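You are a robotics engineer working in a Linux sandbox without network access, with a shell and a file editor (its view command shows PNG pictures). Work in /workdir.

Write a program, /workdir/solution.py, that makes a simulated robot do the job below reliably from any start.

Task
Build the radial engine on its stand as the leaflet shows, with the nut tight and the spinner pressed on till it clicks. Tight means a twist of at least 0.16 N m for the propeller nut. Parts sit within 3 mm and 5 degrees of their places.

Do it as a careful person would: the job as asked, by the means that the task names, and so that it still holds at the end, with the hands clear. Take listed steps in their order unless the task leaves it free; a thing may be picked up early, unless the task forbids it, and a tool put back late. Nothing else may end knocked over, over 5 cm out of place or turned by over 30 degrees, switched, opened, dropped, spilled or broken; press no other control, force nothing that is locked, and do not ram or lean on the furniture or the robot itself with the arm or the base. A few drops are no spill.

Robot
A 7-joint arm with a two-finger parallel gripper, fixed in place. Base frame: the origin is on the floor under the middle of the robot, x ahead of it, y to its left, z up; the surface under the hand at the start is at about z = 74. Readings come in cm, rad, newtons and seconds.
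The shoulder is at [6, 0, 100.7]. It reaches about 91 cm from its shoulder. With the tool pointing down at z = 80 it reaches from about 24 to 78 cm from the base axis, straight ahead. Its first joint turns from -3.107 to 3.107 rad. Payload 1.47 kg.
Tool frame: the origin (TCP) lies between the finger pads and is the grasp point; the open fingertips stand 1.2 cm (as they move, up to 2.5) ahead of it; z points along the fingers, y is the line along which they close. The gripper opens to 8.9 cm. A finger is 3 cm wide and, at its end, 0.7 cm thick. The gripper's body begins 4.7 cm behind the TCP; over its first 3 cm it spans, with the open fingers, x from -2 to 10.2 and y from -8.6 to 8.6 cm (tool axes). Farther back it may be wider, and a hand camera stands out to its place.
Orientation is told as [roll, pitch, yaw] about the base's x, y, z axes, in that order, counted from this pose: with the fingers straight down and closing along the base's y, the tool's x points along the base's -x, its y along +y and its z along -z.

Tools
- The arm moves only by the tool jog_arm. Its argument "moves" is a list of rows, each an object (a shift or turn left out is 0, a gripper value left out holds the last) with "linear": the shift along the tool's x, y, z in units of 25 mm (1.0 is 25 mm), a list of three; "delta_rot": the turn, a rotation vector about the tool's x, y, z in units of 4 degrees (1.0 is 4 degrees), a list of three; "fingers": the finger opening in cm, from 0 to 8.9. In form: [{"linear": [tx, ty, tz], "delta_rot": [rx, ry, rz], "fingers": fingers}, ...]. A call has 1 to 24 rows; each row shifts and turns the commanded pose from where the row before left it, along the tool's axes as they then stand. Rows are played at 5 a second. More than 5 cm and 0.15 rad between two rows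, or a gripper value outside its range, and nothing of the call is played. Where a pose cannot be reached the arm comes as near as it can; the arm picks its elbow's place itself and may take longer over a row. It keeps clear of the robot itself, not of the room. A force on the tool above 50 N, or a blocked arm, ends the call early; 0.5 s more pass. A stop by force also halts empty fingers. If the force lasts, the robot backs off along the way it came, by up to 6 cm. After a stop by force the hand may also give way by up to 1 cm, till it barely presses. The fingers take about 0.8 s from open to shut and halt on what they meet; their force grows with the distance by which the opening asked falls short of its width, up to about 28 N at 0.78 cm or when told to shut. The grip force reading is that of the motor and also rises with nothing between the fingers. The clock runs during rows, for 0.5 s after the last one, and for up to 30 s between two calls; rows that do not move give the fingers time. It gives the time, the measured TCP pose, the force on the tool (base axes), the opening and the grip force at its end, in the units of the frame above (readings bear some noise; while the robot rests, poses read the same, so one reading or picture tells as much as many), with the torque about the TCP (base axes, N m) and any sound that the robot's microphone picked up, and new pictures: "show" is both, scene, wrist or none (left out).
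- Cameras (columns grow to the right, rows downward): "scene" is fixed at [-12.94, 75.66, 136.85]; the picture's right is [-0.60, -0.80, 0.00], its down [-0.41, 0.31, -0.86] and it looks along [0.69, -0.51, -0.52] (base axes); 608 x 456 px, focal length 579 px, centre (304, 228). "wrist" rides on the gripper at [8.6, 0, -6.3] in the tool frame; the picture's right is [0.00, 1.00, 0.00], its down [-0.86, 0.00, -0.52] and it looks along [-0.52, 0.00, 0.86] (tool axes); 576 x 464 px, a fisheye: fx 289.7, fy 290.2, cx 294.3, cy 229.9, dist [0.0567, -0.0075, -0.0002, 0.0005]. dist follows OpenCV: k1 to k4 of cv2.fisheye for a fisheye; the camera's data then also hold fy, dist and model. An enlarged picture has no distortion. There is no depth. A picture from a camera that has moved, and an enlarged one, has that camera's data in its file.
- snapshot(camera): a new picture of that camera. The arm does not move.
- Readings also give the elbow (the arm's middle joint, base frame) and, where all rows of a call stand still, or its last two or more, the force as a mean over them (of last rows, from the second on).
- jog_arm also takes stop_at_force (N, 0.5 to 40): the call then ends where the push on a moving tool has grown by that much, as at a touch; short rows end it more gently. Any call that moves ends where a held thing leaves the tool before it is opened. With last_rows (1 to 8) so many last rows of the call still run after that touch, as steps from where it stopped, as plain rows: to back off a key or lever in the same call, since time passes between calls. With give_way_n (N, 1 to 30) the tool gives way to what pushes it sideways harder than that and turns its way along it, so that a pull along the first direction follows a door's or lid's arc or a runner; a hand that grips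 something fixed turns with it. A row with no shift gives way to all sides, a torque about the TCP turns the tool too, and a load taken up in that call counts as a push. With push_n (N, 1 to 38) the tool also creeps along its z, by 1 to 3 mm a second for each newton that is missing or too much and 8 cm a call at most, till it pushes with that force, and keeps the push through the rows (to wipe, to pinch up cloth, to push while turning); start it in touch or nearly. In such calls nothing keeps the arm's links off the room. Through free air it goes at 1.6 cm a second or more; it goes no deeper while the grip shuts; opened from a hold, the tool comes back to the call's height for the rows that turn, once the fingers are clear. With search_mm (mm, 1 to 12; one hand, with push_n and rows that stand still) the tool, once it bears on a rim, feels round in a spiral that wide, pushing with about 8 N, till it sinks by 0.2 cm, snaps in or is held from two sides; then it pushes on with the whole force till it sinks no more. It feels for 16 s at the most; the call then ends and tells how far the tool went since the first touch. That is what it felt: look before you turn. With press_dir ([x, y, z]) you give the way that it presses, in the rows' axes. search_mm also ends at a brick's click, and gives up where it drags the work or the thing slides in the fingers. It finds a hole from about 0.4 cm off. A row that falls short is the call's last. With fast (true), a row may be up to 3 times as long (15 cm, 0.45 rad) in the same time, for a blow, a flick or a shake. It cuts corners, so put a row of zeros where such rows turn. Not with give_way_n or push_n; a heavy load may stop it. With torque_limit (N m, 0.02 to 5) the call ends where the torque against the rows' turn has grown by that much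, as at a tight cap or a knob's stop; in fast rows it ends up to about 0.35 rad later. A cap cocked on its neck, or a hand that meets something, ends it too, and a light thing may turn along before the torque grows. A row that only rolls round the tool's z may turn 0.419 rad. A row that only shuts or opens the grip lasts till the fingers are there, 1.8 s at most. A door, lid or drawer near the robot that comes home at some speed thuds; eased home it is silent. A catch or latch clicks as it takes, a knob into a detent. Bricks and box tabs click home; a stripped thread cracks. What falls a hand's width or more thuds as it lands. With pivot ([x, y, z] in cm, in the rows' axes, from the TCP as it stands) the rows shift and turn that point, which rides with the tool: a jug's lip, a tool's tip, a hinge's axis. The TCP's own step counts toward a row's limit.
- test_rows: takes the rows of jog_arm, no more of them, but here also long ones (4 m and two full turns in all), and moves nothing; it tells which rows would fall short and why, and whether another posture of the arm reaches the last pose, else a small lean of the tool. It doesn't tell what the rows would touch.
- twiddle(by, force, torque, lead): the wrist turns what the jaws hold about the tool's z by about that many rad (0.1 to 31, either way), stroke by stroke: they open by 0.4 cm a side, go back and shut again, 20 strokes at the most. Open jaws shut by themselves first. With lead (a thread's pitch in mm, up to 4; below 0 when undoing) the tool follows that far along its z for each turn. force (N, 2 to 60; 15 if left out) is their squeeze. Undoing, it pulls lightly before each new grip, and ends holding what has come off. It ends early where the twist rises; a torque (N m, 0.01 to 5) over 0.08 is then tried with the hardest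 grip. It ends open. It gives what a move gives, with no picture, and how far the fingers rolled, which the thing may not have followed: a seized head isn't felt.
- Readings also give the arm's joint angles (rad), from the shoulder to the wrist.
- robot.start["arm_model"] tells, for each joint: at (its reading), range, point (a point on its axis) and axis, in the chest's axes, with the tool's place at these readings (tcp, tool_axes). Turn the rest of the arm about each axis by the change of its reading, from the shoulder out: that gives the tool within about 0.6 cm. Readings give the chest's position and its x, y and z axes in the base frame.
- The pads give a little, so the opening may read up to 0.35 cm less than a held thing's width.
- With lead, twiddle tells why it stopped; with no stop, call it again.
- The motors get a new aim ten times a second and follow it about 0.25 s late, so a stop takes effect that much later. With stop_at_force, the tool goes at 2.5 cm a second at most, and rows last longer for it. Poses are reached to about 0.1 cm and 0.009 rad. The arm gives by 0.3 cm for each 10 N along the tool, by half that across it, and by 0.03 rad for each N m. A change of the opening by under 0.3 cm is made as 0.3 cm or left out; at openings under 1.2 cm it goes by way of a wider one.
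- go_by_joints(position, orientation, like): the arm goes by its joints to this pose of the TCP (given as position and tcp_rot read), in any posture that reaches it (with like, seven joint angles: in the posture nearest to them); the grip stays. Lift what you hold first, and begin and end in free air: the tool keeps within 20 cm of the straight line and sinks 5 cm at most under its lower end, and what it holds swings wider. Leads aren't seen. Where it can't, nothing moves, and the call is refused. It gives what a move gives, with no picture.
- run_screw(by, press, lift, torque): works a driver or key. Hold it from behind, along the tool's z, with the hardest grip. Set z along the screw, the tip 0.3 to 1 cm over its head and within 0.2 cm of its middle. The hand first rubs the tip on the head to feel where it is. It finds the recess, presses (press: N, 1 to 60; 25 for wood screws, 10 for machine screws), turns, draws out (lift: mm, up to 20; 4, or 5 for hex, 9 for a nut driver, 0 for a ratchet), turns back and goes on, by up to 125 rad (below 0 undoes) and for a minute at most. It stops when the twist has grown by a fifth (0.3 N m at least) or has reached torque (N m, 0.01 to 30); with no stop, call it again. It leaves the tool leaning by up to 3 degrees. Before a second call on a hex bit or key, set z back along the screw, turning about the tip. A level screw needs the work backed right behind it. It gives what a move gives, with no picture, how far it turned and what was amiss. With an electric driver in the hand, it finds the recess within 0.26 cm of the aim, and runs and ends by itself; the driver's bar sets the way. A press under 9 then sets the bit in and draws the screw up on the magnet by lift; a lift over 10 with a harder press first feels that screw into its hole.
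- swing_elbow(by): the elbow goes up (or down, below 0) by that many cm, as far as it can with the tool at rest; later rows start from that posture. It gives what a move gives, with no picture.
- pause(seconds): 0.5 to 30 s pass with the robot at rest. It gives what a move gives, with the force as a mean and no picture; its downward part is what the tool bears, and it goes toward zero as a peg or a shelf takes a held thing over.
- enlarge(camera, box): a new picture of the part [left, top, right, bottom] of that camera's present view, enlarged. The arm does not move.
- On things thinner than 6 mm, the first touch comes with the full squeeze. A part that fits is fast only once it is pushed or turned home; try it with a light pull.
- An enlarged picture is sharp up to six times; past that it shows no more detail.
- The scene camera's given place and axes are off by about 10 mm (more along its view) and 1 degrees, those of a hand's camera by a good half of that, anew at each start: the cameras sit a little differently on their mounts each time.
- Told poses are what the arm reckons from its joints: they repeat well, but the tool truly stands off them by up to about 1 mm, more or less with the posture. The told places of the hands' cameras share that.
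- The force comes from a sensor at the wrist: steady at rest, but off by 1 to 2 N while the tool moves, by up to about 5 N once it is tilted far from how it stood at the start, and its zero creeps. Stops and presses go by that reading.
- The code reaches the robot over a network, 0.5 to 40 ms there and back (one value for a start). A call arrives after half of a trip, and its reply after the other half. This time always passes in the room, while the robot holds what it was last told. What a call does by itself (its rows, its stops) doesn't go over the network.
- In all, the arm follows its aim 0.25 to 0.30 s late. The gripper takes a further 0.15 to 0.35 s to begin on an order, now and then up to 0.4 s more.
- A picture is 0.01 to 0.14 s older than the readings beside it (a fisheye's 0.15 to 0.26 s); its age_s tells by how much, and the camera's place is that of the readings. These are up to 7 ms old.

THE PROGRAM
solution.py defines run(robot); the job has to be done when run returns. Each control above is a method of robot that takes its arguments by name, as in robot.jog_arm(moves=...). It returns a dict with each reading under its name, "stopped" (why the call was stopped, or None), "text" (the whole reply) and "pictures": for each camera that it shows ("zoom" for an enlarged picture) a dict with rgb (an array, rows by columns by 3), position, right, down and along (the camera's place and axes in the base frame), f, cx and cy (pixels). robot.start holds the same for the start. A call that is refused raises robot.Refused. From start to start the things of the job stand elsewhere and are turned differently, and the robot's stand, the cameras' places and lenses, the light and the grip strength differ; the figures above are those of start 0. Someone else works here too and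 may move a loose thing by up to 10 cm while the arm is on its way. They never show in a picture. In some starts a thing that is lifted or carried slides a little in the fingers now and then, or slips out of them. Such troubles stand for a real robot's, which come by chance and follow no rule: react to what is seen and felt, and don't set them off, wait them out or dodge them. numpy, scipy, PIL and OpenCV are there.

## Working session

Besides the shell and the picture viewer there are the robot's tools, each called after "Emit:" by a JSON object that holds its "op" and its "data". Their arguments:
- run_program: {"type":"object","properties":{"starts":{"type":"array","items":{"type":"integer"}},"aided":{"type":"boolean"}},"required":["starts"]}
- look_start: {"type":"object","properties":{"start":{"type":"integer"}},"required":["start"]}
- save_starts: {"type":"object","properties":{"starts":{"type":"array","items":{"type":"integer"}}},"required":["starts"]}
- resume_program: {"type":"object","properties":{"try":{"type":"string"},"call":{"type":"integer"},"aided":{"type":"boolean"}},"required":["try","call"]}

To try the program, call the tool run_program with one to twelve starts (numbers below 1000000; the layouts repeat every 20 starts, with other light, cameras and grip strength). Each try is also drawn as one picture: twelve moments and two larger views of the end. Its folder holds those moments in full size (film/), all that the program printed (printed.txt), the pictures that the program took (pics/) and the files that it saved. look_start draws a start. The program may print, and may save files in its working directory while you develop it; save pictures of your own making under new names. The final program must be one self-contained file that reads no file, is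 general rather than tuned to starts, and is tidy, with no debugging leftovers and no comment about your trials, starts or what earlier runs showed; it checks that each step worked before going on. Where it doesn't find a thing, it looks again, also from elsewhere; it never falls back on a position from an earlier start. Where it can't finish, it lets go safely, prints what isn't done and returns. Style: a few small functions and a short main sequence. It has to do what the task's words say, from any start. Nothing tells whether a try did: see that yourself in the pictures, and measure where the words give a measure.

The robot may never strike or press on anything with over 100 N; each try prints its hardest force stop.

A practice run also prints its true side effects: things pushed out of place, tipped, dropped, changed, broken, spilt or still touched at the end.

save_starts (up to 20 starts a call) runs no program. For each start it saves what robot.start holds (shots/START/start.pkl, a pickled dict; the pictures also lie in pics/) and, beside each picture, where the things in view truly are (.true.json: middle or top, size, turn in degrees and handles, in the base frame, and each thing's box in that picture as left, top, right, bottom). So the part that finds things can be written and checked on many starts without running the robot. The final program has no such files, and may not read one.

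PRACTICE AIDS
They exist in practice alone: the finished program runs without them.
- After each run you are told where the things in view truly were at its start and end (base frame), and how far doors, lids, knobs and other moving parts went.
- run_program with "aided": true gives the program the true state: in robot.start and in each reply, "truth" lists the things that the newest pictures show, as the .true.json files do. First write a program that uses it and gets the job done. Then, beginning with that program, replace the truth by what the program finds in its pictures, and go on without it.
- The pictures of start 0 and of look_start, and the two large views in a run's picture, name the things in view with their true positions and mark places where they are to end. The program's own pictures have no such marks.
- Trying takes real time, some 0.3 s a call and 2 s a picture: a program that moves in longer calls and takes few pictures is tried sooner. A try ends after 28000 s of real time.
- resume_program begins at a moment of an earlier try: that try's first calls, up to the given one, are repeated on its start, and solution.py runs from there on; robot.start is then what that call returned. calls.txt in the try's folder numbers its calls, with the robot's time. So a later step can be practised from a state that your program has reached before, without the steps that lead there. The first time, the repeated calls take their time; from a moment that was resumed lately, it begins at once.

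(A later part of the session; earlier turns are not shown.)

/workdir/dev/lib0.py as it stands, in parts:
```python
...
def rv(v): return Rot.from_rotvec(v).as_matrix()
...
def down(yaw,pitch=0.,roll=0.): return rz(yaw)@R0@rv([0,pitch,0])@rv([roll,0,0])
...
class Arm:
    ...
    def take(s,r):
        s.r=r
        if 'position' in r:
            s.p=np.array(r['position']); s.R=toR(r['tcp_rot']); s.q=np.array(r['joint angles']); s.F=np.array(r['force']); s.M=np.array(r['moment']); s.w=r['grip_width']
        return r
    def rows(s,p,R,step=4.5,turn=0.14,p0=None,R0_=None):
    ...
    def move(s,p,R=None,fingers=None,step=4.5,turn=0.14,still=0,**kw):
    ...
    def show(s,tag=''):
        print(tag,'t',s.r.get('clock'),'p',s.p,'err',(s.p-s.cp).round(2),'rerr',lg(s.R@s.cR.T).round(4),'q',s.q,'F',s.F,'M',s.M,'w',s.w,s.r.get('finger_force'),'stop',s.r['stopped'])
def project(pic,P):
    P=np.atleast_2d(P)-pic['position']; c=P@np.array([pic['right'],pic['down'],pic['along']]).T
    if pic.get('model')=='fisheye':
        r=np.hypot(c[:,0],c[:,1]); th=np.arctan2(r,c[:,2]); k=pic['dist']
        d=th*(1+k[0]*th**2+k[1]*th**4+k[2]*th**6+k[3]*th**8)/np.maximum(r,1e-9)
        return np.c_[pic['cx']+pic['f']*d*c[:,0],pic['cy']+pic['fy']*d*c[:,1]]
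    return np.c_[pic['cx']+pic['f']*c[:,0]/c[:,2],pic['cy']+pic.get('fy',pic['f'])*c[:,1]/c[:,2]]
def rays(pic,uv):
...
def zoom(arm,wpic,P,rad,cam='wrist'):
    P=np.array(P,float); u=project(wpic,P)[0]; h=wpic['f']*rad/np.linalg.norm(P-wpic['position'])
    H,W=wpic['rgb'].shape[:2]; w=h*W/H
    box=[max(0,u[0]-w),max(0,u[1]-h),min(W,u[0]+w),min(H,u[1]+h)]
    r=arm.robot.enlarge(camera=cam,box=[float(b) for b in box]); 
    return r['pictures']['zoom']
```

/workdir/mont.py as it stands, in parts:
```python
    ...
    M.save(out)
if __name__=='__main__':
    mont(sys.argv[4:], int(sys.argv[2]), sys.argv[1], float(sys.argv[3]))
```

View /workdir/v/a.png

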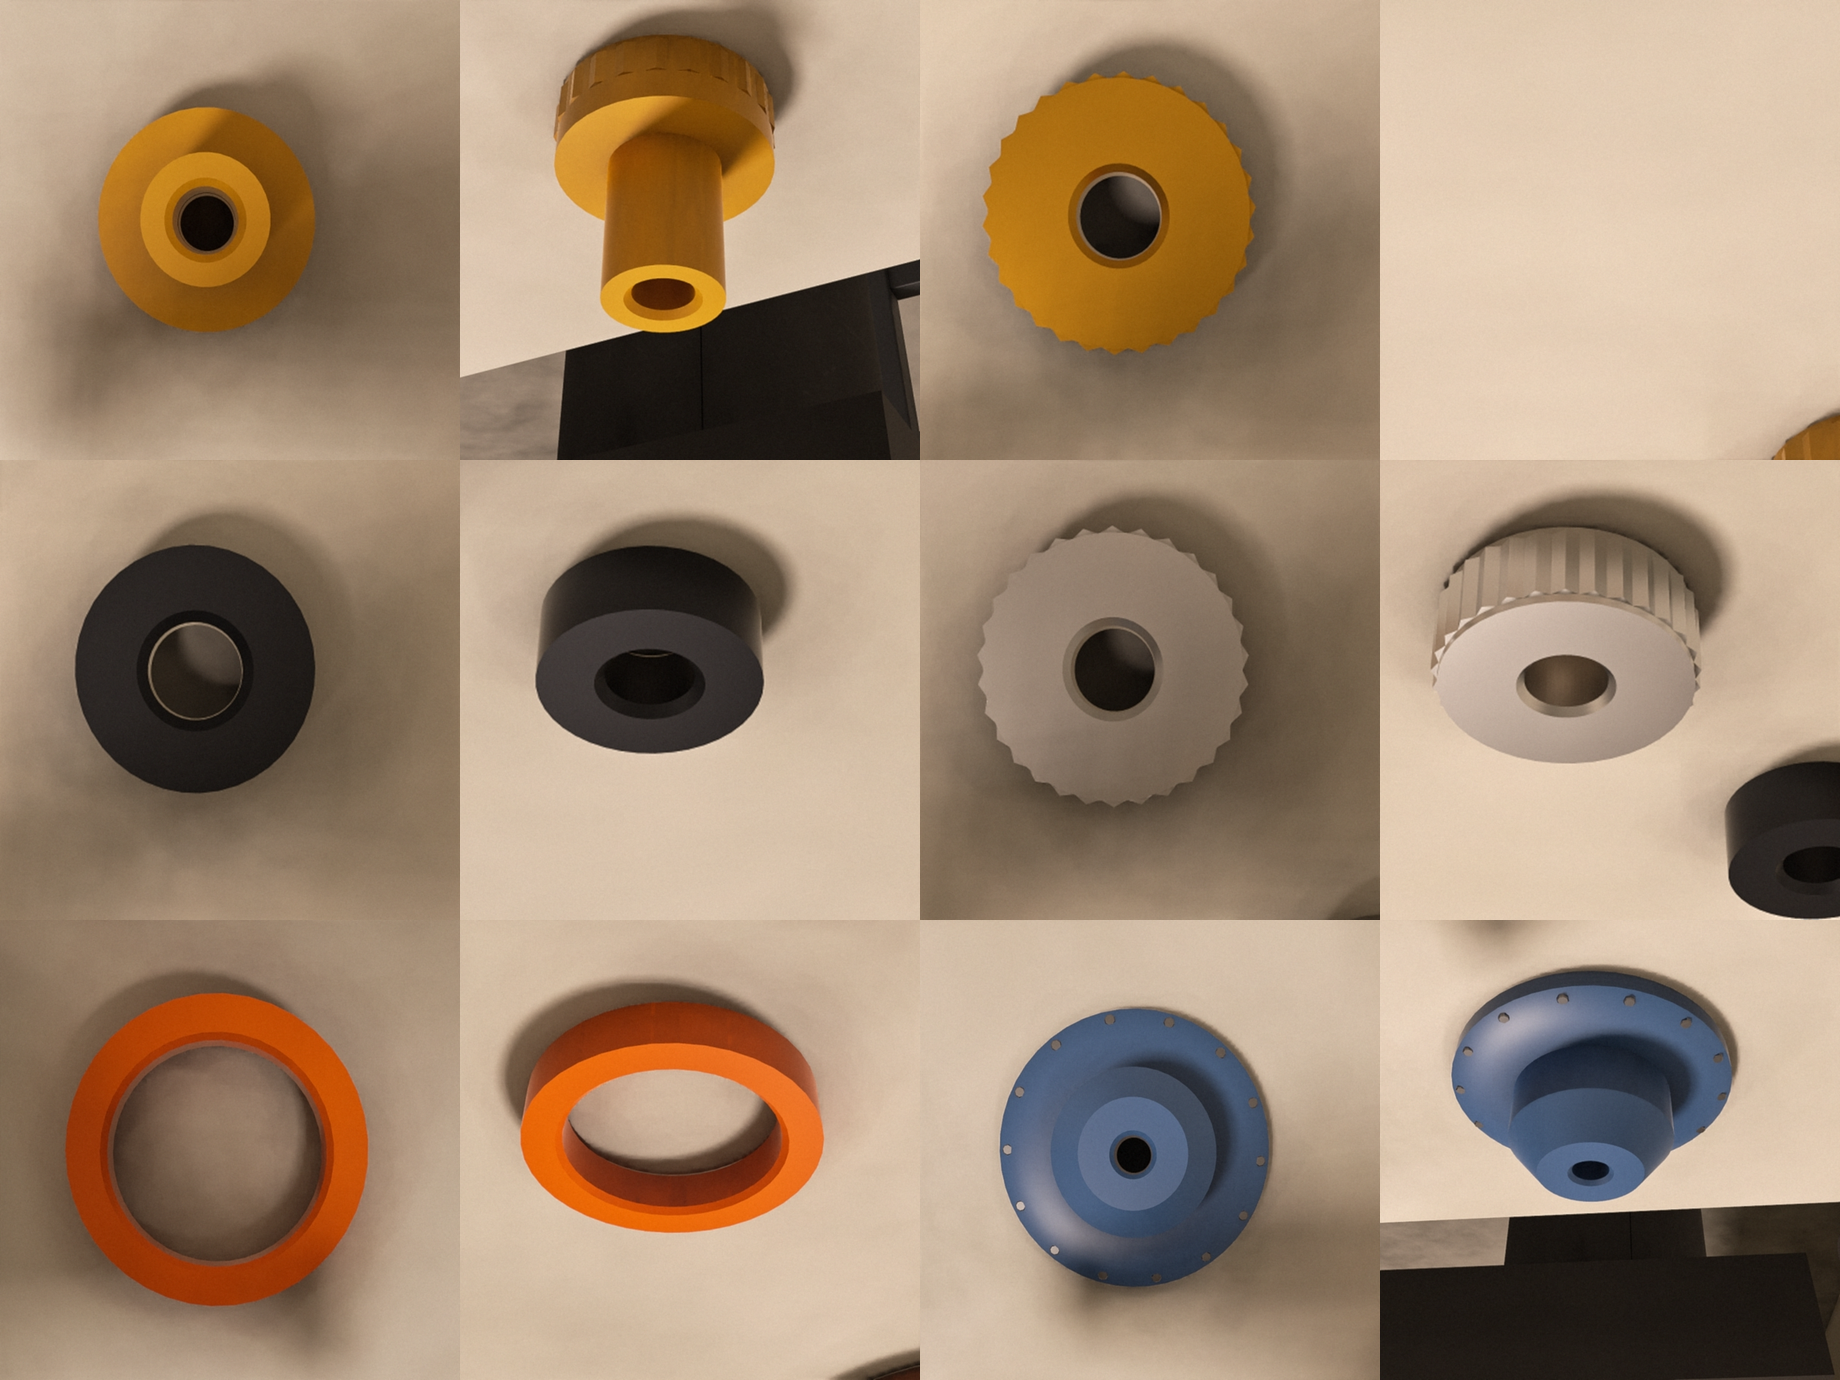

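View /workdir/v/b.png

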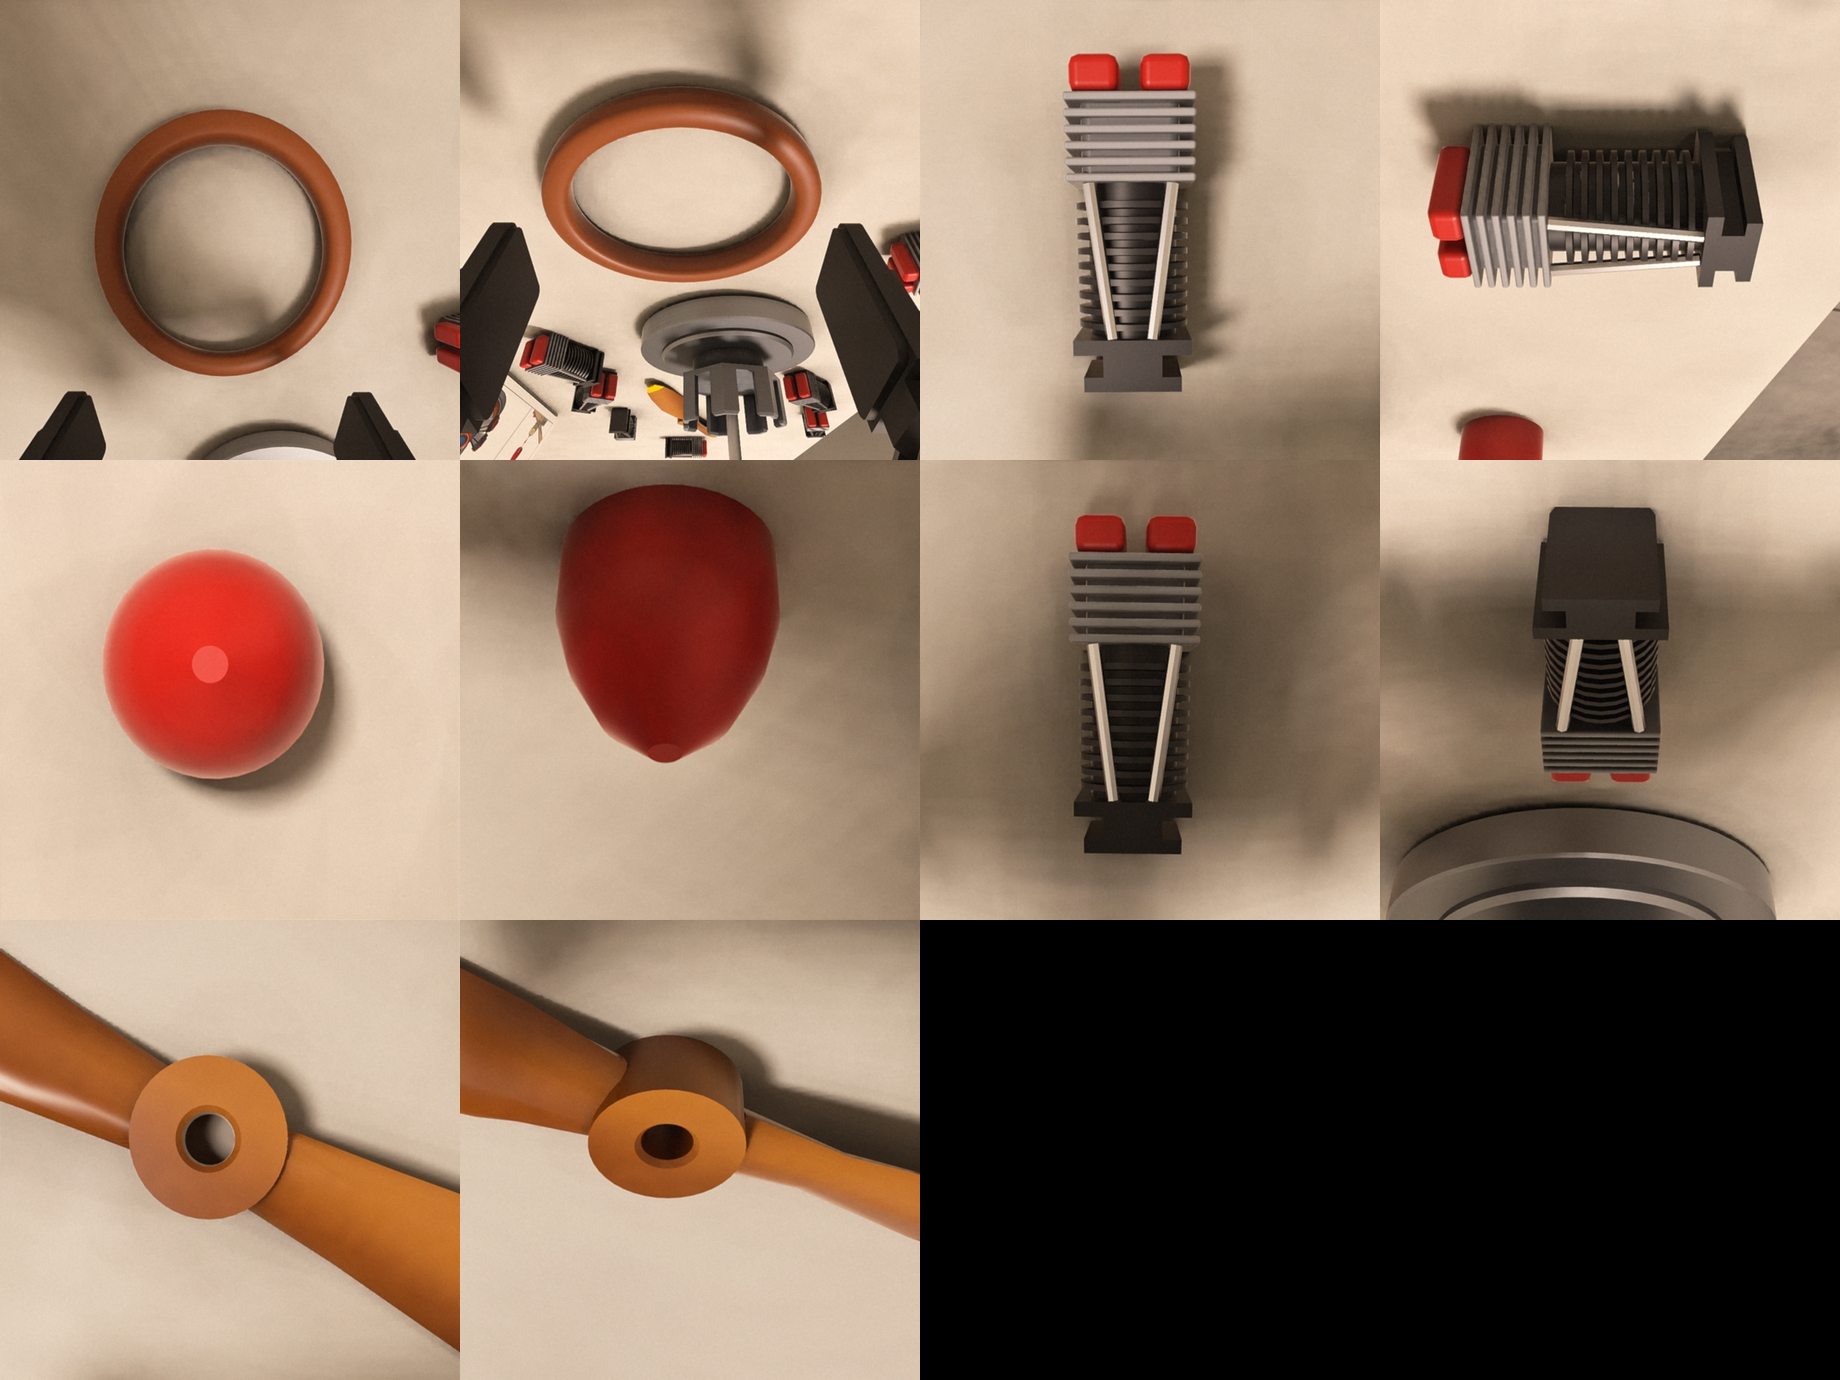

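```bash
cd /workdir; cat > dev/off.py <<'EOF'
import json,glob,os,sys,pickle
import numpy as np, cv2
from PIL import Image
sys.path.insert(0,'/workdir/dev')
def load(path):
    d=json.load(open(path[:-4]+'.json'))
    for k in ('position','right','down','along','dist'):
        if k in d: d[k]=np.array(d[k],float)
    d['rgb']=np.array(Image.open(path).convert('RGB')); d['path']=path
    return d
def sheet(ims,cols,out,scale=1.0):
    ims=[cv2.resize(i,None,fx=scale,fy=scale,interpolation=cv2.INTER_AREA if scale<1 else cv2.INTER_CUBIC) for i in ims]
    h=max(i.shape[0] for i in ims); w=max(i.shape[1] for i in ims); rows=(len(ims)+cols-1)//cols
    M=np.zeros((h*rows,w*cols,3),np.uint8)
    for k,i in enumerate(ims): M[(k//cols)*h:(k//cols)*h+i.shape[0],(k%cols)*w:(k%cols)*w+i.shape[1]]=i
    Image.fromarray(M).save(out)
def dots(im,uv,col=(0,255,0),r=0.6):
    for u in uv:
        if np.all(np.abs(u)<5000): cv2.circle(im,(int(round(u[0]*16)),int(round(u[1]*16))),int(r*16),col,-1,cv2.LINE_AA,4)
    return im
EOF
cat > dev/ba.py <<'EOF'
from off import *
from lib0 import *
from scipy.optimize import least_squares
pics=[load(p) for p in sorted(glob.glob('/workdir/runs/003_start0/pics/*wrist.png')+glob.glob('/workdir/runs/004_start0/pics/*wrist.png'))]
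pics+=[load(p) for p in sorted(glob.glob('/workdir/runs/003_start0/pics/*zoom.png'))]
sift=cv2.SIFT_create(contrastThreshold=0.03)
F=[]
for p in pics:
    g=cv2.cvtColor(p['rgb'],cv2.COLOR_RGB2GRAY); g2=cv2.resize(g,None,fx=2,fy=2,interpolation=cv2.INTER_CUBIC)
    k,d=sift.detectAndCompute(g2,None); F.append((np.array([(np.array(q.pt)-0.25+0.5)/2 for q in k]),d))
def cam(p,x):
    A=np.array([p['right'],p['down'],p['along']]).T
    B=A@rv(x[3:6]); return dict(p,position=p['position']+A@x[:3],right=B[:,0],down=B[:,1],along=B[:,2])
M=[]
bf=cv2.BFMatcher()
for i in range(len(pics)):
    for j in range(i):
        if np.linalg.norm(pics[i]['position']-pics[j]['position'])<3 or len(F[i][0])<5 or len(F[j][0])<5: continue
        m=[a for a,b in bf.knnMatch(F[i][1],F[j][1],k=2) if a.distance<0.65*b.distance]
        if len(m)>5: M.append((i,j,F[i][0][[a.queryIdx for a in m]],F[j][0][[a.trainIdx for a in m]]))
def res(x,M,full=False):
    out=[];Z=[]
    for i,j,u,v in M:
        a=cam(pics[i],x); b=cam(pics[j],x); d=rays(a,u); e=rays(b,v)
        d/=np.linalg.norm(d,axis=1)[:,None]; e/=np.linalg.norm(e,axis=1)[:,None]
        n=np.cross(d,e); nn=np.linalg.norm(n,axis=1); t=b['position']-a['position']
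        s=np.einsum('ij,ij->i',np.cross(t,e),n)/nn**2
        out.append(n@t/nn); Z.append(np.c_[a['position']+d*s[:,None],s,nn])
    return (out,Z) if full else np.concatenate(out)
x=np.zeros(6)
for th in (1.5,0.5,0.25):
    o,Z=res(x,M,True)
    K=[(i,j,u[k],v[k]) for (i,j,u,v),r,z in zip(M,o,Z) for k in [(abs(r)<th)&(z[:,2]>72)&(z[:,2]<100)&(z[:,3]>12)&(z[:,3]<45)&(z[:,4]>0.15)] if k.sum()>2]
    s=least_squares(res,x,args=(K,),loss='cauchy',f_scale=th/5); x=s.x
    print(th,len(s.fun),np.median(abs(s.fun)),x.round(4))
np.save('/workdir/dev/he0.npy',x)
EOF
cd dev; time python3 ba.py
```

```text
1.5 2032 0.13380173542266352 [ 0.3421  0.1781 -0.0317  0.0028  0.0035 -0.0026]
0.5 1735 0.10363079232222443 [ 0.4121  0.2115 -0.0692  0.0039  0.0018 -0.0033]
0.25 1332 0.07542981329576035 [ 4.633e-01  2.367e-01 -8.030e-02  4.500e-03  2.000e-04 -3.300e-03]
real	0m16.897s
user	0m22.066s
sys	0m1.331s
```

```bash
cd /workdir/dev; cat > t1.py <<'EOF'
from off import *
from lib0 import *
from scipy.optimize import least_squares
D='/workdir/runs/003_start0/pics/'
def cam(p,x):
    A=np.array([p['right'],p['down'],p['along']]).T
    B=A@rv(x[3:6]); return dict(p,position=p['position']+A@x[:3],right=B[:,0],down=B[:,1],along=B[:,2])
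tip={'004':(331.2,504),'008':(246.9,514.6),'011':(171.9,436.5),'031':(424,478),'019':(90.6,327),'026':(443.8,465.6),'030':((1413-1106)/.96,(1579-1106)/.96)}
bs={'004':(315.6,333),'008':(257,338.5),'011':(211.5,279),'019':((720-553)/.96,(862-553)/.96),'026':((910-553)/.96,(1444-1106)/.96),'030':((1407-1106)/.96,(1398-1106)/.96)}
P={k:load(D+k+'_zoom.png') for k in tip}
def f(x):
    r=[project(cam(P[k],x[4:]),[x[0],x[1],x[2]])[0]-u for k,u in tip.items()]+[project(cam(P[k],x[4:]),[x[0],x[1],x[3]])[0]-u for k,u in bs.items()]
    return np.r_[np.ravel(r),x[4:7]*3,x[7:]*200]
s=least_squares(f,[52,18,88,78,0,0,0,0,0,0]); print(s.x.round(4),s.fun.round(1))
x=s.x
c=cam(P['030'],x[4:]); e=c['position']; S=x[:2]
def front(u,v,r=None):
    d=rays(c,[(u-1106)/.96,(v-1106)/.96])[0]; 
    return d
# near-side profile points in the side view: print the (r,z) ray for each
for n,(u,v) in dict(base_bot=(1408,1193),base_top=(1408,1216),base_cham=(1408,1219),step_bot=(1408,1262),step_top=(1408,1270),floor_bot=(1412,1318),post_top=(1414,1357)).items():
    d=front(u,v); print(n,[(round(float(np.linalg.norm((e+d*(z-e[2])/d[2])[:2]-S)),2),z) for z in (74,75,75.5,76,76.5,77,78,79,80,80.5,81)])
c=cam(P['019'],x[4:])
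for n,(u,v) in dict(base=(989,850),step_o=(929,850),step_i=(921,850),corner=(888,853),cin=(866,853),end1=(868,807),end2=(871,899)).items():
    d=rays(c,[(u-553)/.96,(v-553)/.96])[0]; e=c['position']
    print(n,[(tuple(((e+d*(z-e[2])/d[2])[:2]-S).round(2).tolist()),z) for z in (75.5,76,80,80.5)])
EOF
python3 t1.py
```

```text
[ 5.19970e+01  2.01106e+01  8.80567e+01  7.74418e+01  1.32200e-01
  1.57000e-02 -5.66800e-01 -8.60000e-03  1.13000e-02 -1.10000e-02] [ 8.3 -7.1 -1.8  0.   2.7 -0.8 -4.1  1.  -2.4  0.7  1.9  0.3 -0.6  1.1
  3.8 -4.7 -0.1  1.8  0.6  1.3  2.6 -1.2 -3.   2.4 -0.1  1.7  0.4  0.
 -1.7 -1.7  2.3 -2.2]
base_bot [(6.79, 74), (7.18, 75), (7.38, 75.5), (7.57, 76), (7.77, 76.5), (7.96, 77), (8.36, 78), (8.75, 79), (9.14, 80), (9.34, 80.5), (9.53, 81)]
base_top [(6.05, 74), (6.48, 75), (6.69, 75.5), (6.9, 76), (7.11, 76.5), (7.33, 77), (7.75, 78), (8.17, 79), (8.6, 80), (8.81, 80.5), (9.02, 81)]
base_cham [(5.95, 74), (6.38, 75), (6.6, 75.5), (6.81, 76), (7.02, 76.5), (7.24, 77), (7.67, 78), (8.1, 79), (8.53, 80), (8.74, 80.5), (8.95, 81)]
step_bot [(4.39, 74), (4.89, 75), (5.14, 75.5), (5.39, 76), (5.64, 76.5), (5.89, 77), (6.38, 78), (6.88, 79), (7.38, 80), (7.63, 80.5), (7.88, 81)]
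step_top [(4.08, 74), (4.59, 75), (4.84, 75.5), (5.1, 76), (5.35, 76.5), (5.61, 77), (6.12, 78), (6.63, 79), (7.15, 80), (7.4, 80.5), (7.66, 81)]
floor_bot [(1.97, 74), (2.56, 75), (2.86, 75.5), (3.16, 76), (3.46, 76.5), (3.76, 77), (4.37, 78), (4.97, 79), (5.58, 80), (5.88, 80.5), (6.18, 81)]
post_top [(0.48, 74), (0.71, 75), (1.0, 75.5), (1.32, 76), (1.66, 76.5), (1.99, 77), (2.68, 78), (3.37, 79), (4.06, 80), (4.41, 80.5), (4.75, 81)]
base [((1.35, -6.36), 75.5), ((1.33, -6.28), 76), ((1.21, -5.65), 80), ((1.19, -5.57), 80.5)]
step_o [((1.08, -4.88), 75.5), ((1.07, -4.83), 76), ((0.99, -4.43), 80), ((0.98, -4.38), 80.5)]
step_i [((1.05, -4.68), 75.5), ((1.04, -4.64), 76), ((0.97, -4.26), 80), ((0.96, -4.22), 80.5)]
corner [((0.84, -3.88), 75.5), ((0.84, -3.85), 76), ((0.8, -3.6), 80), ((0.79, -3.57), 80.5)]
cin [((0.75, -3.34), 75.5), ((0.74, -3.32), 76), ((0.72, -3.16), 80), ((0.71, -3.14), 80.5)]
end1 [((1.7, -3.19), 75.5), ((1.68, -3.18), 76), ((1.5, -3.04), 80), ((1.48, -3.02), 80.5)]
end2 [((-0.22, -3.66), 75.5), ((-0.21, -3.64), 76), ((-0.08, -3.43), 80), ((-0.06, -3.4), 80.5)]
```

```bash
cd /workdir; cat > dev/e3.py <<'EOF'
CAM=np.array([8.6,0,-6.3])
def run(robot):
    np.set_printoptions(suppress=True,linewidth=200)
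    a=Arm(robot); S=np.array([52.0,20.1,79])
    def look(P,rads):
        w=robot.snapshot(camera='wrist')['pictures']['wrist']
        for Pi,r in zip(P,rads):
            z=zoom(a,w,Pi,r)
        return w
    a.move([40,10,105],down(0.9))
    a.move([50,20,93],down(0.9)); a.show('a')
    for k in range(4):
        a.take(robot.pause(seconds=0.5)); a.show('pause')
    for k in range(6):
        a.move(a.cp+[0.03,0,0]); a.show('step')
    for k in range(4):
        a.move(a.cp+[0,0.0,0.0]); a.show('zero')
    r=robot.test_rows(moves=a.rows([85,20,80],down(0.9),step=20)); print(r)
    r=robot.test_rows(moves=a.rows([55,20,90],down(0.9),step=20)); print(r)
    for k,yaw in enumerate(np.arange(0.9,6.3,0.75)):
        for pitch,el,dist in [[(0,65,21),(0.3,88,21)],[(0,55,22),(-0.5,25,22)]][k%2]:
            R=down(yaw,pitch)
            hx=R[:,0].copy(); hx[2]=0; hx/=np.linalg.norm(hx)
            c=S+dist*(np.cos(np.radians(el))*hx+np.sin(np.radians(el))*np.array([0,0,1]))
            if el==25 and np.cos(yaw)<0.1 and np.sin(yaw)>-0.8: continue
            p=c-R@CAM
            if el!=25: p[2]=max(p[2],92)
            a.move([a.cp[0],a.cp[1],94]); a.move([p[0],p[1],94],R); a.move(p,R,still=5); a.show()
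            look([S+[0,0,1]],[8])
EOF
cat dev/lib0.py dev/e3.py > solution.py
```

```text
(no output)
```

Emit:
{"op": "run_program", "data": {"starts": [0]}}

```text
start 0: the program ran to its end; ended at 74 s after 88 calls; force stops 0; side effects: none; picture: runs/005_start0/film.png
truly, at the start (base frame, cm): exhaust ring middle [55.4, 3.5, 74.7], turned -147.0 degrees; cam gear middle [39.0, -16.2, 75.7], turned -39.0 degrees; nose case middle [40.3, -3.1, 75.5], turned 31.0 degrees; ignition ring middle [65.3, -12.5, 74.5], turned -83.0 degrees; drive washer middle [57.9, -17.6, 74.5], turned 101.0 degrees; two-blade propeller middle [54.7, 44.9, 74.6], turned -74.0 degrees; pressure washer middle [53.4, -19.2, 74.4], turned -92.0 degrees; engine cylinder middle [40.9, 7.2, 75.2], turned 14.0 degrees; engine cylinder middle [64.9, 22.6, 75.2], turned -51.0 degrees; engine cylinder middle [42.8, 31.7, 75.2], turned -49.0 degrees; engine cylinder middle [39.2, 44.2, 75.2], turned -80.0 degrees; engine cylinder middle [64.0, 31.5, 75.2], turned -120.0 degrees; engine cylinder middle [54.8, 62.3, 75.2], turned 178.0 degrees; engine cylinder middle [62.8, 46.5, 75.2], turned 94.0 degrees; propeller nut middle [46.6, -14.4, 74.5], turned -58.0 degrees; spinner middle [40.5, 21.8, 75.4], turned -78.0 degrees
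truly, at the end (base frame, cm): exhaust ring middle [55.4, 3.5, 74.7], turned -147.0 degrees; cam gear middle [39.0, -16.2, 75.7], turned -39.0 degrees; nose case middle [40.3, -3.1, 75.5], turned 31.0 degrees; ignition ring middle [65.3, -12.5, 74.5], turned -83.0 degrees; drive washer middle [57.9, -17.6, 74.5], turned 101.0 degrees; two-blade propeller middle [54.7, 44.9, 74.6], turned -74.0 degrees; pressure washer middle [53.4, -19.2, 74.4], turned -92.0 degrees; engine cylinder middle [40.9, 7.2, 75.2], turned 14.0 degrees; engine cylinder middle [64.9, 22.6, 75.2], turned -51.0 degrees; engine cylinder middle [42.8, 31.7, 75.2], turned -49.0 degrees; engine cylinder middle [39.2, 44.2, 75.2], turned -80.0 degrees; engine cylinder middle [64.0, 31.5, 75.2], turned -120.0 degrees; engine cylinder middle [54.8, 62.3, 75.2], turned 178.0 degrees; engine cylinder middle [62.8, 46.5, 75.2], turned 94.0 degrees; propeller nut middle [46.6, -14.4, 74.5], turned -58.0 degrees; spinner middle [40.5, 21.8, 75.4], turned -78.0 degrees
q [-1.852 -1.119  1.677  1.325  0.867  1.768  2.204] F [-0.1  0.   0.2] M [ 0.01 -0.01  0.01] w 8.88 0.0 stop None
 t 26.2 p [52.31 16.11 91.93] err [-0.01  0.02 -0.07] rerr [ 0.0039  0.0013 -0.002 ] q [-1.531 -0.859  1.539  1.974  0.895  1.337  1.203] F [-0.3  0.4 -0.1] M [-0.05 -0.05  0.  ] w 8.88 0.1 stop None
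 t 30.5 p [52.21 19.91 91.96] err [ 0.01 -0.   -0.04] rerr [-0.0014 -0.0015 -0.002 ] q [-1.508 -0.738  1.644  1.937  0.785  1.253  0.606] F [-0.3 -0.2  0.3] M [ 0.03 -0.03  0.  ] w 8.88 0.1 stop None
 t 34.3 p [47.83 23.88 92.02] err [-0.02 -0.02  0.02] rerr [ 0.0034  0.0009 -0.0034] q [-1.121 -0.925  1.494  2.114  0.752  1.089  0.787] F [ 0.  -0.2  0. ] M [0.03 0.   0.  ] w 8.88 0.1 stop None
 t 38.6 p [55.99 20.16 91.97] err [-0.03  0.03 -0.03] rerr [ 0.     -0.004   0.0002] q [-1.73  -0.648  1.871  1.801  0.665  1.204 -0.068] F [ 0.1 -0.3  0.1] M [0.04 0.01 0.  ] w 8.88 0.1 stop None
 t 42.8 p [52.17 20.29 91.99] err [-0.03  0.   -0.01] rerr [ 0.0015  0.0014 -0.0048] q [-1.599 -0.447  1.874  1.962  0.485  1.091 -0.688] F [ 0.  -0.1 -0.4] M [0.02 0.   0.  ] w 8.88 0.0 stop None
 t 46.5 p [47.9  16.29 92.  ] err [-0.02  0.06  0.  ] rerr [ 0.0028  0.004  -0.0013] q [-0.756 -0.337  1.058  2.424  0.67   0.717 -0.916] F [-0.4 -0.1 -0.1] M [ 0.02 -0.05 -0.01] w 8.88 0.1 stop None
 t 50.8 p [52.21 24.13 91.98] err [-0.04  0.02 -0.02] rerr [ 0.0033  0.0038 -0.0038] q [-0.506  0.435  1.119  1.895 -0.438  1.089 -0.716] F [-0.5  0.   0.3] M [ 0.   -0.07  0.01] w 8.88 0.0 stop None
 t 55.1 p [52.55 29.45 86.86] err [-0.03 -0.   -0.03] rerr [-0.0009  0.0018 -0.0008] q [ 0.194  0.806  0.787  1.374 -0.803  1.649 -0.44 ] F [-0.3  0.1 -0.2] M [-0.02 -0.03  0.03] w 8.88 0.1 stop None
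 t 59.9 p [51.76 20.31 91.96] err [-0.07 -0.   -0.04] rerr [ 0.0015  0.0013 -0.0018] q [-0.757  0.482  1.328  1.972 -0.525  1.105 -1.461] F [-0.3  0.  -0.2] M [-0.01 -0.05  0.  ] w 8.88 0.1 stop None
 t 65.1 p [55.57 15.74 91.95] err [ 0.   -0.02 -0.05] rerr [-0.0012  0.0015  0.0028] q [-0.799  0.714  1.267  1.761 -0.408  1.251 -1.696] F [ 0.1  0.1 -0.1] M [-0.02  0.02  0.01] w 8.88 0.0 stop None
 t 69.4 p [48.01 20.61 91.98] err [-0.01 -0.02 -0.02] rerr [-0.004   0.0005 -0.0028] q [-0.935  0.586  1.573  2.087 -0.654  1.15  -2.065] F [-0.4  0.3  0.2] M [-0.04 -0.05  0.  ] w 8.88 0.0 stop None
 t 73.5 p [42.74 21.35 86.9 ] err [0.03 0.01 0.01] rerr [0.001  0.0009 0.0027] q [-1.395  0.33   2.011  2.581 -1.208  0.661 -1.447] F [-0.1  0.2 -0.1] M [-0.03 -0.02 -0.01] w 8.88 0.0 stop None
```

```bash
cd /workdir; d=$(ls -d runs/* | tail -1); echo $d; head -18 $d/printed.txt | cut -c1-600
```

```text
runs/005_start0
a t 3.5 p [49.97 19.97 92.92] err [-0.03 -0.03 -0.08] rerr [-0.0019  0.0041 -0.001 ] q [-1.433 -1.03   1.424  1.969  1.016  1.489  1.967] F [-0.2 -0.3  0.2] M [ 0.03 -0.04  0.01] w 8.88 0.1 stop None
pause t 4.5 p [49.96 19.94 92.94] err [-0.04 -0.06 -0.06] rerr [-0.0012 -0.0016 -0.003 ] q [-1.429 -1.03   1.421  1.974  1.018  1.485  1.965] F [-0.2 -0.1  0.2] M [ 0.01 -0.04  0.  ] w 8.88 0.1 stop None
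pause t 5.5 p [49.96 19.94 92.94] err [-0.04 -0.06 -0.06] rerr [-0.0012 -0.0016 -0.003 ] q [-1.429 -1.03   1.421  1.974  1.018  1.485  1.965] F [-0.3 -0.1  0.1] M [ 0.   -0.05  0.  ] w 8.88 0.0 stop None
pause t 6.5 p [49.96 19.94 92.94] err [-0.04 -0.06 -0.06] rerr [-0.0012 -0.0016 -0.003 ] q [-1.429 -1.03   1.421  1.974  1.018  1.485  1.965] F [-0.3  0.1  0. ] M [-0.03 -0.05  0.01] w 8.88 0.1 stop None
pause t 7.5 p [49.96 19.94 92.94] err [-0.04 -0.06 -0.06] rerr [-0.0012 -0.0016 -0.003 ] q [-1.429 -1.03   1.421  1.974  1.018  1.485  1.965] F [-0.2 -0.3  0.1] M [ 0.03 -0.04  0.01] w 8.88 0.0 stop None
step t 8.3 p [50.09 19.98 92.95] err [ 0.06 -0.02 -0.05] rerr [-0.0012 -0.0016 -0.001 ] q [-1.435 -1.03   1.424  1.969  1.018  1.485  1.965] F [-0.3 -0.3  0. ] M [ 0.04 -0.05  0.01] w 8.88 0.0 stop None
step t 9.0 p [50.09 19.97 92.96] err [ 0.03 -0.03 -0.04] rerr [-0.0012 -0.0016 -0.003 ] q [-1.435 -1.03   1.424  1.969  1.018  1.485  1.965] F [-0.2  0.   0. ] M [-0.01 -0.03  0.01] w 8.88 0.1 stop None
step t 9.8 p [50.09 19.97 92.96] err [ 0.   -0.03 -0.04] rerr [-0.0012 -0.0016 -0.003 ] q [-1.435 -1.03   1.424  1.969  1.018  1.485  1.965] F [-0.3 -0.3  0. ] M [ 0.03 -0.05  0.01] w 8.88 0.1 stop None
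step t 10.5 p [50.09 19.97 92.96] err [-0.03 -0.03 -0.04] rerr [-0.0012 -0.0016 -0.003 ] q [-1.435 -1.03   1.424  1.969  1.018  1.485  1.965] F [-0.3 -0.1 -0.2] M [ 0.01 -0.06  0.01] w 8.88 0.1 stop None
step t 11.3 p [50.09 19.97 92.96] err [-0.06 -0.03 -0.04] rerr [-0.0012 -0.0016 -0.003 ] q [-1.435 -1.03   1.424  1.969  1.018  1.485  1.965] F [-0.2 -0.4 -0.1] M [ 0.05 -0.04  0.01] w 8.88 0.0 stop None
step t 12.0 p [50.21 20.02 92.96] err [ 0.03  0.02 -0.04] rerr [-0.0012 -0.0016 -0.001 ] q [-1.44  -1.03   1.428  1.962  1.018  1.485  1.967] F [ 0.1 -0.1  0.2] M [0.01 0.01 0.  ] w 8.88 0.1 stop None
zero t 12.8 p [50.21 20.01 92.96] err [ 0.03  0.01 -0.04] rerr [-0.0012 -0.0016 -0.003 ] q [-1.44  -1.03   1.428  1.963  1.018  1.485  1.967] F [0.  0.  0.4] M [-0.01  0.    0.  ] w 8.88 0.1 stop None
zero t 13.5 p [50.21 20.01 92.96] err [ 0.03  0.01 -0.04] rerr [-0.0012 -0.0016 -0.001 ] q [-1.44  -1.03   1.428  1.963  1.018  1.485  1.967] F [ 0.1 -0.3  0.2] M [0.04 0.01 0.  ] w 8.88 0.0 stop None
zero t 14.2 p [50.21 20.01 92.96] err [ 0.03  0.01 -0.04] rerr [-0.0012 -0.0016 -0.001 ] q [-1.44  -1.03   1.428  1.963  1.018  1.485  1.967] F [-0.2  0.1  0.2] M [-0.02 -0.02  0.01] w 8.88 0.0 stop None
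zero t 15.0 p [50.21 20.01 92.96] err [ 0.03  0.01 -0.04] rerr [-0.0012 -0.0016 -0.001 ] q [-1.44  -1.03   1.428  1.963  1.018  1.485  1.967] F [ 0.2 -0.2  0.2] M [0.02 0.03 0.  ] w 8.88 0.1 stop None
{'stopped': None, 'text': 'would fall short: row 2 (row 2: the arm is stretched; short by 10.6 cm and 0.0 rad; no clear posture reaches the last pose from here)', 'would fall short': 'row 2 (row 2: the arm is stretched; short by 10.6 cm and 0.0 rad; no clear posture reaches the last pose from here)', 'pictures': {}}
{'stopped': None, 'text': 'every row is in reach', 'every row is in reach': '', 'pictures': {}}
 t 18.2 p [51.81 19.9  92.  ] err [-0.02  0.02  0.  ] rerr [-0.0012 -0.0016 -0.003 ] q [-1.503 -1.026  1.478  1.922  1.03   1.464  1.963] F [-0.1 -0.1  0.2] M [ 0.01 -0.02  0.  ] w 8.88 0.0 stop None
```

```bash
cd /workdir/dev; cat > geo.py <<'EOF'
import numpy as np, cv2
from scipy.spatial.transform import Rotation as Rot
from scipy.optimize import least_squares
def rv(v): return Rot.from_rotvec(v).as_matrix()
def rz(a): return rv([0,0,a])
def unit(v): return v/np.linalg.norm(v,axis=-1,keepdims=True)
class View:
    def __init__(s,pic):
        s.pic=pic; s.A0=Rot.from_matrix(np.array([pic['right'],pic['down'],pic['along']]).T).as_matrix(); s.e0=np.array(pic['position'],float)
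        s.A=s.A0; s.eye=s.e0
        s.log=cv2.GaussianBlur(np.log(pic['rgb'].astype(np.float32)+25),(0,0),0.8)
    def mount(s,x):
        s.A=s.A0@rv(x[3:6]); s.eye=s.e0+s.A0@x[:3]; return s
    def project(s,P):
        c=(P-s.eye)@s.A; p=s.pic
        return c[...,:2]/c[...,2:]*p['f']+[p['cx']-.5,p['cy']-.5]
    def edges(s,P,T,reach):
        u=s.project(P); t=unit(s.project(P+0.01*T)-u); n=np.c_[-t[:,1],t[:,0]]
        o=np.arange(-int(2*reach+2),int(2*reach+2)+1)*1.0
        g=u[:,None,None]+o[None,:,None,None]*n[:,None,None]+np.array([-2,0,2.])[None,None,:,None]*t[:,None,None]
        g=g.reshape(len(u),-1,2).astype(np.float32)
        v=cv2.remap(s.log,g[...,0],g[...,1],cv2.INTER_LINEAR,borderMode=cv2.BORDER_REPLICATE).reshape(len(u),len(o),3,3).mean(2)
        m=np.linalg.norm(v[:,2:]-v[:,:-2],axis=2); o=o[1:-1]
        c=m[:,1:-1]; peak=(c>=m[:,:-2])&(c>m[:,2:])
        sc=peak*c/(c+0.12)*np.exp(-0.5*(o[1:-1]/reach)**2)
        k=sc.argmax(1); i=np.arange(len(u)); a,b,d=m[i,k],m[i,k+1],m[i,k+2]
        off=o[k+1]+np.clip(0.5*(a-d)/np.minimum(a-2*b+d,-1e-6),-.5,.5)
        H,W=s.log.shape[:2]
        ok=(u[:,0]>3)&(u[:,0]<W-3)&(u[:,1]>3)&(u[:,1]<H-3)&peak[i,k]
        return u+off[:,None]*n,n,ok*b**2/(b**2+0.06**2)
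def line(a,b,step=0.25):
    a,b=np.array(a,float),np.array(b,float); n=max(1,int(round(np.linalg.norm(b-a)/step)))
    return a+(b-a)*((np.arange(n)+.5)/n)[:,None]
def visible(P,eye,inside,far=14):
    d=unit(eye-P); t=np.r_[0.06,0.1,np.arange(0.15,far,0.15)]
    return ~inside(P[:,None]+d[:,None]*t[:,None]).any(1)
def inpoly(prof,r,z,er=0.02):
    res=0.01; pr=np.array(prof)/res
    img=np.zeros((int(pr[:,1].max())+10,int(pr[:,0].max())+10),np.uint8)
    cv2.fillPoly(img,[np.round(pr+[0,3]).astype(np.int32)],1); img=cv2.erode(img,np.ones((5,5),np.uint8))
    return img[np.clip((z/res+3.5).astype(int),0,img.shape[0]-1),np.clip((r/res+.5).astype(int),0,img.shape[1]-1)]>0
def circle(r,z,n):
    a=np.arange(n)*2*np.pi/n; return np.c_[r*np.cos(a),r*np.sin(a),np.full(n,z)],np.c_[-np.sin(a),np.cos(a),np.zeros(n)]
def limbs(r0,z0,r1,z1,eye,n):
    k=(r1-r0)/(z1-z0); c=(r0+k*(eye[2]-z0))/np.hypot(eye[0],eye[1]); a0=np.arctan2(eye[1],eye[0])
    da=np.arccos(np.clip(c,-1,1)); out=[]
    for a in (a0-da,a0+da):
        A=np.array([r0*np.cos(a),r0*np.sin(a),z0]); B=np.array([r1*np.cos(a),r1*np.sin(a),z1])
        out.append((A+(B-A)*((np.arange(n)+.5)/n)[:,None],np.tile(unit(B-A),(n,1))*(1 if abs(c)<1 else np.nan)))
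    return out
def seg(a,b,n):
    a,b=np.array(a,float),np.array(b,float); return a+(b-a)*((np.arange(n)+.5)/n*0.8+0.1)[:,None],np.tile(unit(b-a),(n,1))
def gn(fun,x,prior,sig,iters=2):
    for _ in range(iters):
        r=fun(x); J=np.array([(fun(x+d)-r)/1e-4 for d in np.eye(len(x))*1e-4]).T
        H=J.T@J+np.diag(1/sig**2); x=x-np.linalg.solve(H,J.T@r+(x-prior)/sig**2)
    return x,H
EOF
cat > fitstand.py <<'EOF'
from off import *
from geo import *
V=[View(load(p)) for p in sorted(glob.glob('/workdir/runs/005_start0/pics/*zoom.png'))]
names='Rb Hb cb Rs Hs cs A t s z0 z1 z2 c cs2 rs zt rt ht'.split()
g0=np.array([6.5,1.3,0.1,4.85,1.8,0.15,3.3,0.45,0.7,2.9,3.4,5.9,0.1,0.1,0.4,14.05,0.3,0.15])
def model(g,eye):
    Rb,Hb,cb,Rs,Hs,cs,A,t,s,z0,z1,z2,c,cs2,rs,zt,rt,ht=g
    E=[circle(Rb,0,60),circle(Rb,Hb-cb,60),circle(Rb-cb,Hb,60),circle(Rs,Hb,50),circle(Rs,Hs-cs,50),circle(Rs-cs,Hs,50),circle(rt,zt,20),circle(rs,zt-ht,10)]
    E+=limbs(rs,z1,rs,zt-ht,eye,40)+limbs(Rb,0,Rb,Hb-cb,eye,4)
    ta=np.tan(np.pi/7); F=[]
    F.append(seg([A,-A*ta,z0],[A,A*ta,z0],8)); F.append(seg([A,-s,z1],[A,s,z1],4))
    for m in (1,-1):
        F+=[seg([A,m*s,z2-c],[A,m*A*ta,z2-c],3),seg([A-c,m*(s+cs2),z2],[A-c,m*(A-c)*ta,z2],3),seg([A-t+c,m*(s+cs2),z2],[A-t+c,m*(A-t+c)*ta,z2],3),seg([A-t,m*s,z2-c],[A-t,m*(A-t)*ta,z2-c],3),
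            seg([A,m*s,z1],[A,m*s,z2-c],5),seg([A-t,m*s,z1],[A-t,m*s,z2-c],5),seg([A-t,m*s,z1],[A-t,m*(A-t)*ta,z1],3),seg([A-c,m*(s+cs2),z2],[A-t+c,m*(s+cs2),z2],1),seg([A,m*s,z1],[A-t,m*s,z1],1)]
    F+=[seg([A,A*ta,z0],[A,A*ta,z2-c],5),seg([A-t,(A-t)*ta,z1],[A-t,(A-t)*ta,z2-c],5)]
    FP=np.vstack([f[0] for f in F]); FT=np.vstack([f[1] for f in F])
    for k in range(7):
        R=RK[k]; E.append((FP@R.T,FT@R.T))
    return np.vstack([e[0] for e in E]),np.vstack([e[1] for e in E])
RK=[rz(k*2*np.pi/7) for k in range(7)]
def inside(g):
    Rb,Hb,cb,Rs,Hs,cs,A,t,s,z0,z1,z2,c,cs2,rs,zt,rt,ht=g
    def f(P):
        r=np.hypot(P[...,0],P[...,1]); z=P[...,2]; a=(np.arctan2(P[...,1],P[...,0])+np.pi/7)%(2*np.pi/7)-np.pi/7
        x=r*np.cos(a); y=abs(r*np.sin(a)); e=0.02; ch=np.maximum(0,z-z2+c)
        m=inpoly([(0,0),(Rb,0),(Rb,Hb-cb),(Rb-cb,Hb),(Rs,Hb),(Rs,Hs-cs),(Rs-cs,Hs),(2.2,Hs),(2.2,z0),(rs,z0),(rs,zt-ht),(rt,zt),(0,zt)],r,z)
        return m|((x<A-e)&(z>z0+e)&(z<z1-e))|((x<A-e-ch)&(x>A-t+e+ch)&(y>s+e+ch)&(z>z0+e)&(z<z2-e))
    return f
he=np.load('he0.npy'); he=np.array([0.3,0.15,-0.2,0,0,0])
n=len(V); ng=len(g0)
x=np.r_[52.0,20.1,74,0.0,he,g0,np.zeros(n*6)]
def setv(x,i): return V[i].mount(x[4:10]+x[10+ng+6*i:16+ng+6*i])
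def step(x,reach,sg,sv,pick=None,show=None):
    D=[]; R=rz(x[3]); g=x[10:10+ng]; ims=[]
    for i in range(n):
        v=setv(x,i); eye=(v.eye-x[:3])@R; P,T=model(g,eye); k=np.flatnonzero(visible(P,eye,inside(g))&np.isfinite(T[:,0]))
        if pick is not None: k=k[pick(k)]
        Pw=P[k]@R.T+x[:3]; u,nn,w=v.edges(Pw,T[k]@R.T,reach); r=((v.project(Pw)-u)*nn).sum(1)
        D.append((k,u,nn,np.sqrt(w/(1+(r/reach*1.5)**2)),eye,r,w))
        if show: ims.append(dots(v.pic['rgb'].copy(),v.project(Pw)))
    if show: return ims
    def fi(x,i):
        k,u,nn,w,eye,_,_=D[i]; P,_=model(x[10:10+ng],eye); return ((setv(x,i).project(P[k]@rz(x[3]).T+x[:3])-u)*nn).sum(1)*w
    sig=np.r_[3,3,1e-4,1,[1]*3,[0.02]*3,np.full(ng,sg),np.tile([sv]*3+[sv/40]*3,n)]
    prior=np.r_[x[:10],g0,np.zeros(6*n)]
    H=np.diag(1/sig**2); b=(x-prior)/sig**2
    for i in range(n):
        idx=np.r_[0:10+ng,10+ng+6*i:16+ng+6*i]; r=fi(x,i); J=np.array([(fi(x+np.eye(len(x))[j]*1e-5,i)-r)/1e-5 for j in idx]).T/reach
        H[np.ix_(idx,idx)]+=J.T@J; b[idx]+=J.T@r/reach
    return x-np.linalg.solve(H,b),np.mean(np.concatenate([d[6]*np.exp(-0.5*(d[5]/1.0)**2) for d in D]))
np.set_printoptions(suppress=True,linewidth=200,precision=3)
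if __name__=='__main__':
    for reach in (12,8,6,4,4): x,s=step(x,reach,0.1,0.001,lambda k:(k<360)); print(s,x[:10+ng])
    sc=[]
    for yaw in np.arange(0,2*np.pi/7,0.05):
        x[3]=yaw; sc.append((step(x,3,0.1,0.001,lambda k:k>440)[1],yaw))
    print(sorted(sc)[::-1][:4]); x[3]=max(sc)[1]
    for reach in (6,6,5,4,4,3,3,3,2,2,2,1.5,1.5,1,1,1): x,s=step(x,reach,0.3,0.03); 
    print(s,x[:10],dict(zip(names,x[10:10+ng].round(3).tolist())))
    print(x[10+ng:].reshape(-1,6)*[1,1,1,20,20,20])
    np.save('xs.npy',x)
    ims=step(x,1,0,0,show=True); sheet([ims[i] for i in (0,1,7,12)],2,'/workdir/v/a.png',1.3)
EOF
time python3 fitstand.py
```

```text
0.3624095311933397 [52.022 20.113 74.     0.     0.185  0.135 -0.134 -0.004  0.005 -0.005  6.451  1.375  0.003  4.809  1.794  0.073  3.3    0.45   0.7    2.9    3.4    5.9    0.1    0.1    0.369 14.049  0.32   0.139]
0.5257881591583071 [52.028 20.117 74.     0.001  0.164  0.136 -0.148 -0.005  0.006 -0.006  6.451  1.394 -0.003  4.807  1.806  0.07   3.3    0.45   0.7    2.9    3.4    5.9    0.1    0.1    0.363 14.071  0.328  0.161]
0.5438337130537173 [52.031 20.119 74.     0.001  0.157  0.133 -0.125 -0.005  0.007 -0.007  6.446  1.399 -0.     4.802  1.82   0.079  3.3    0.45   0.7    2.9    3.4    5.9    0.1    0.1    0.363 14.078  0.323  0.177]
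0.5796181233113789 [52.033 20.119 74.     0.001  0.156  0.126 -0.092 -0.005  0.007 -0.006  6.44   1.388  0.001  4.798  1.819  0.088  3.3    0.45   0.7    2.9    3.4    5.9    0.1    0.1    0.366 14.062  0.318  0.192]
0.5857566931175752 [52.034 20.12  74.     0.002  0.151  0.125 -0.063 -0.005  0.007 -0.006  6.433  1.384  0.001  4.798  1.817  0.098  3.3    0.45   0.7    2.9    3.4    5.9    0.1    0.1    0.368 14.05   0.316  0.2  ]
[(np.float64(0.4490564155852302), np.float64(0.0)), (np.float64(0.37251455393712635), np.float64(0.05)), (np.float64(0.36448542509319015), np.float64(0.8500000000000001)), (np.float64(0.2866000699515154), np.float64(0.1))]
0.747684853547981 [52.026 20.116 74.     0.001  0.161  0.277 -0.379 -0.005  0.006 -0.005] {'Rb': 6.423, 'Hb': 1.681, 'cb': 0.001, 'Rs': 4.922, 'Hs': 2.066, 'cs': 0.206, 'A': 3.305, 't': 0.361, 's': 0.632, 'z0': 3.369, 'z1': 3.652, 'z2': 6.099, 'c': 0.035, 'cs2': 0.097, 'rs': 0.396, 'zt': 14.379, 'rt': 0.298, 'ht': 0.222}
[[-0.016  0.014  0.018  0.01  -0.014 -0.007]
 [ 0.005 -0.001  0.003  0.01  -0.002 -0.002]
 [ 0.01  -0.018 -0.009  0.006  0.    -0.001]
 [-0.005 -0.001 -0.02  -0.003 -0.001  0.001]
 [-0.005 -0.002 -0.008  0.006 -0.003 -0.005]
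 [ 0.011  0.004 -0.006  0.002  0.006  0.004]
 [ 0.015  0.028  0.022  0.003  0.009  0.   ]
 [-0.02  -0.012 -0.007 -0.004  0.003 -0.   ]
 [ 0.004 -0.004  0.01  -0.004  0.012  0.006]
 [-0.003  0.031 -0.003 -0.018  0.005  0.005]
 [-0.003  0.012 -0.001 -0.001 -0.004  0.001]
 [-0.005 -0.068 -0.022  0.004 -0.002  0.005]
 [ 0.005  0.012  0.003 -0.001 -0.007 -0.008]
 [ 0.008  0.006  0.021 -0.009 -0.002  0.   ]]
real	0m18.650s
user	0m31.558s
sys	0m0.164s
```

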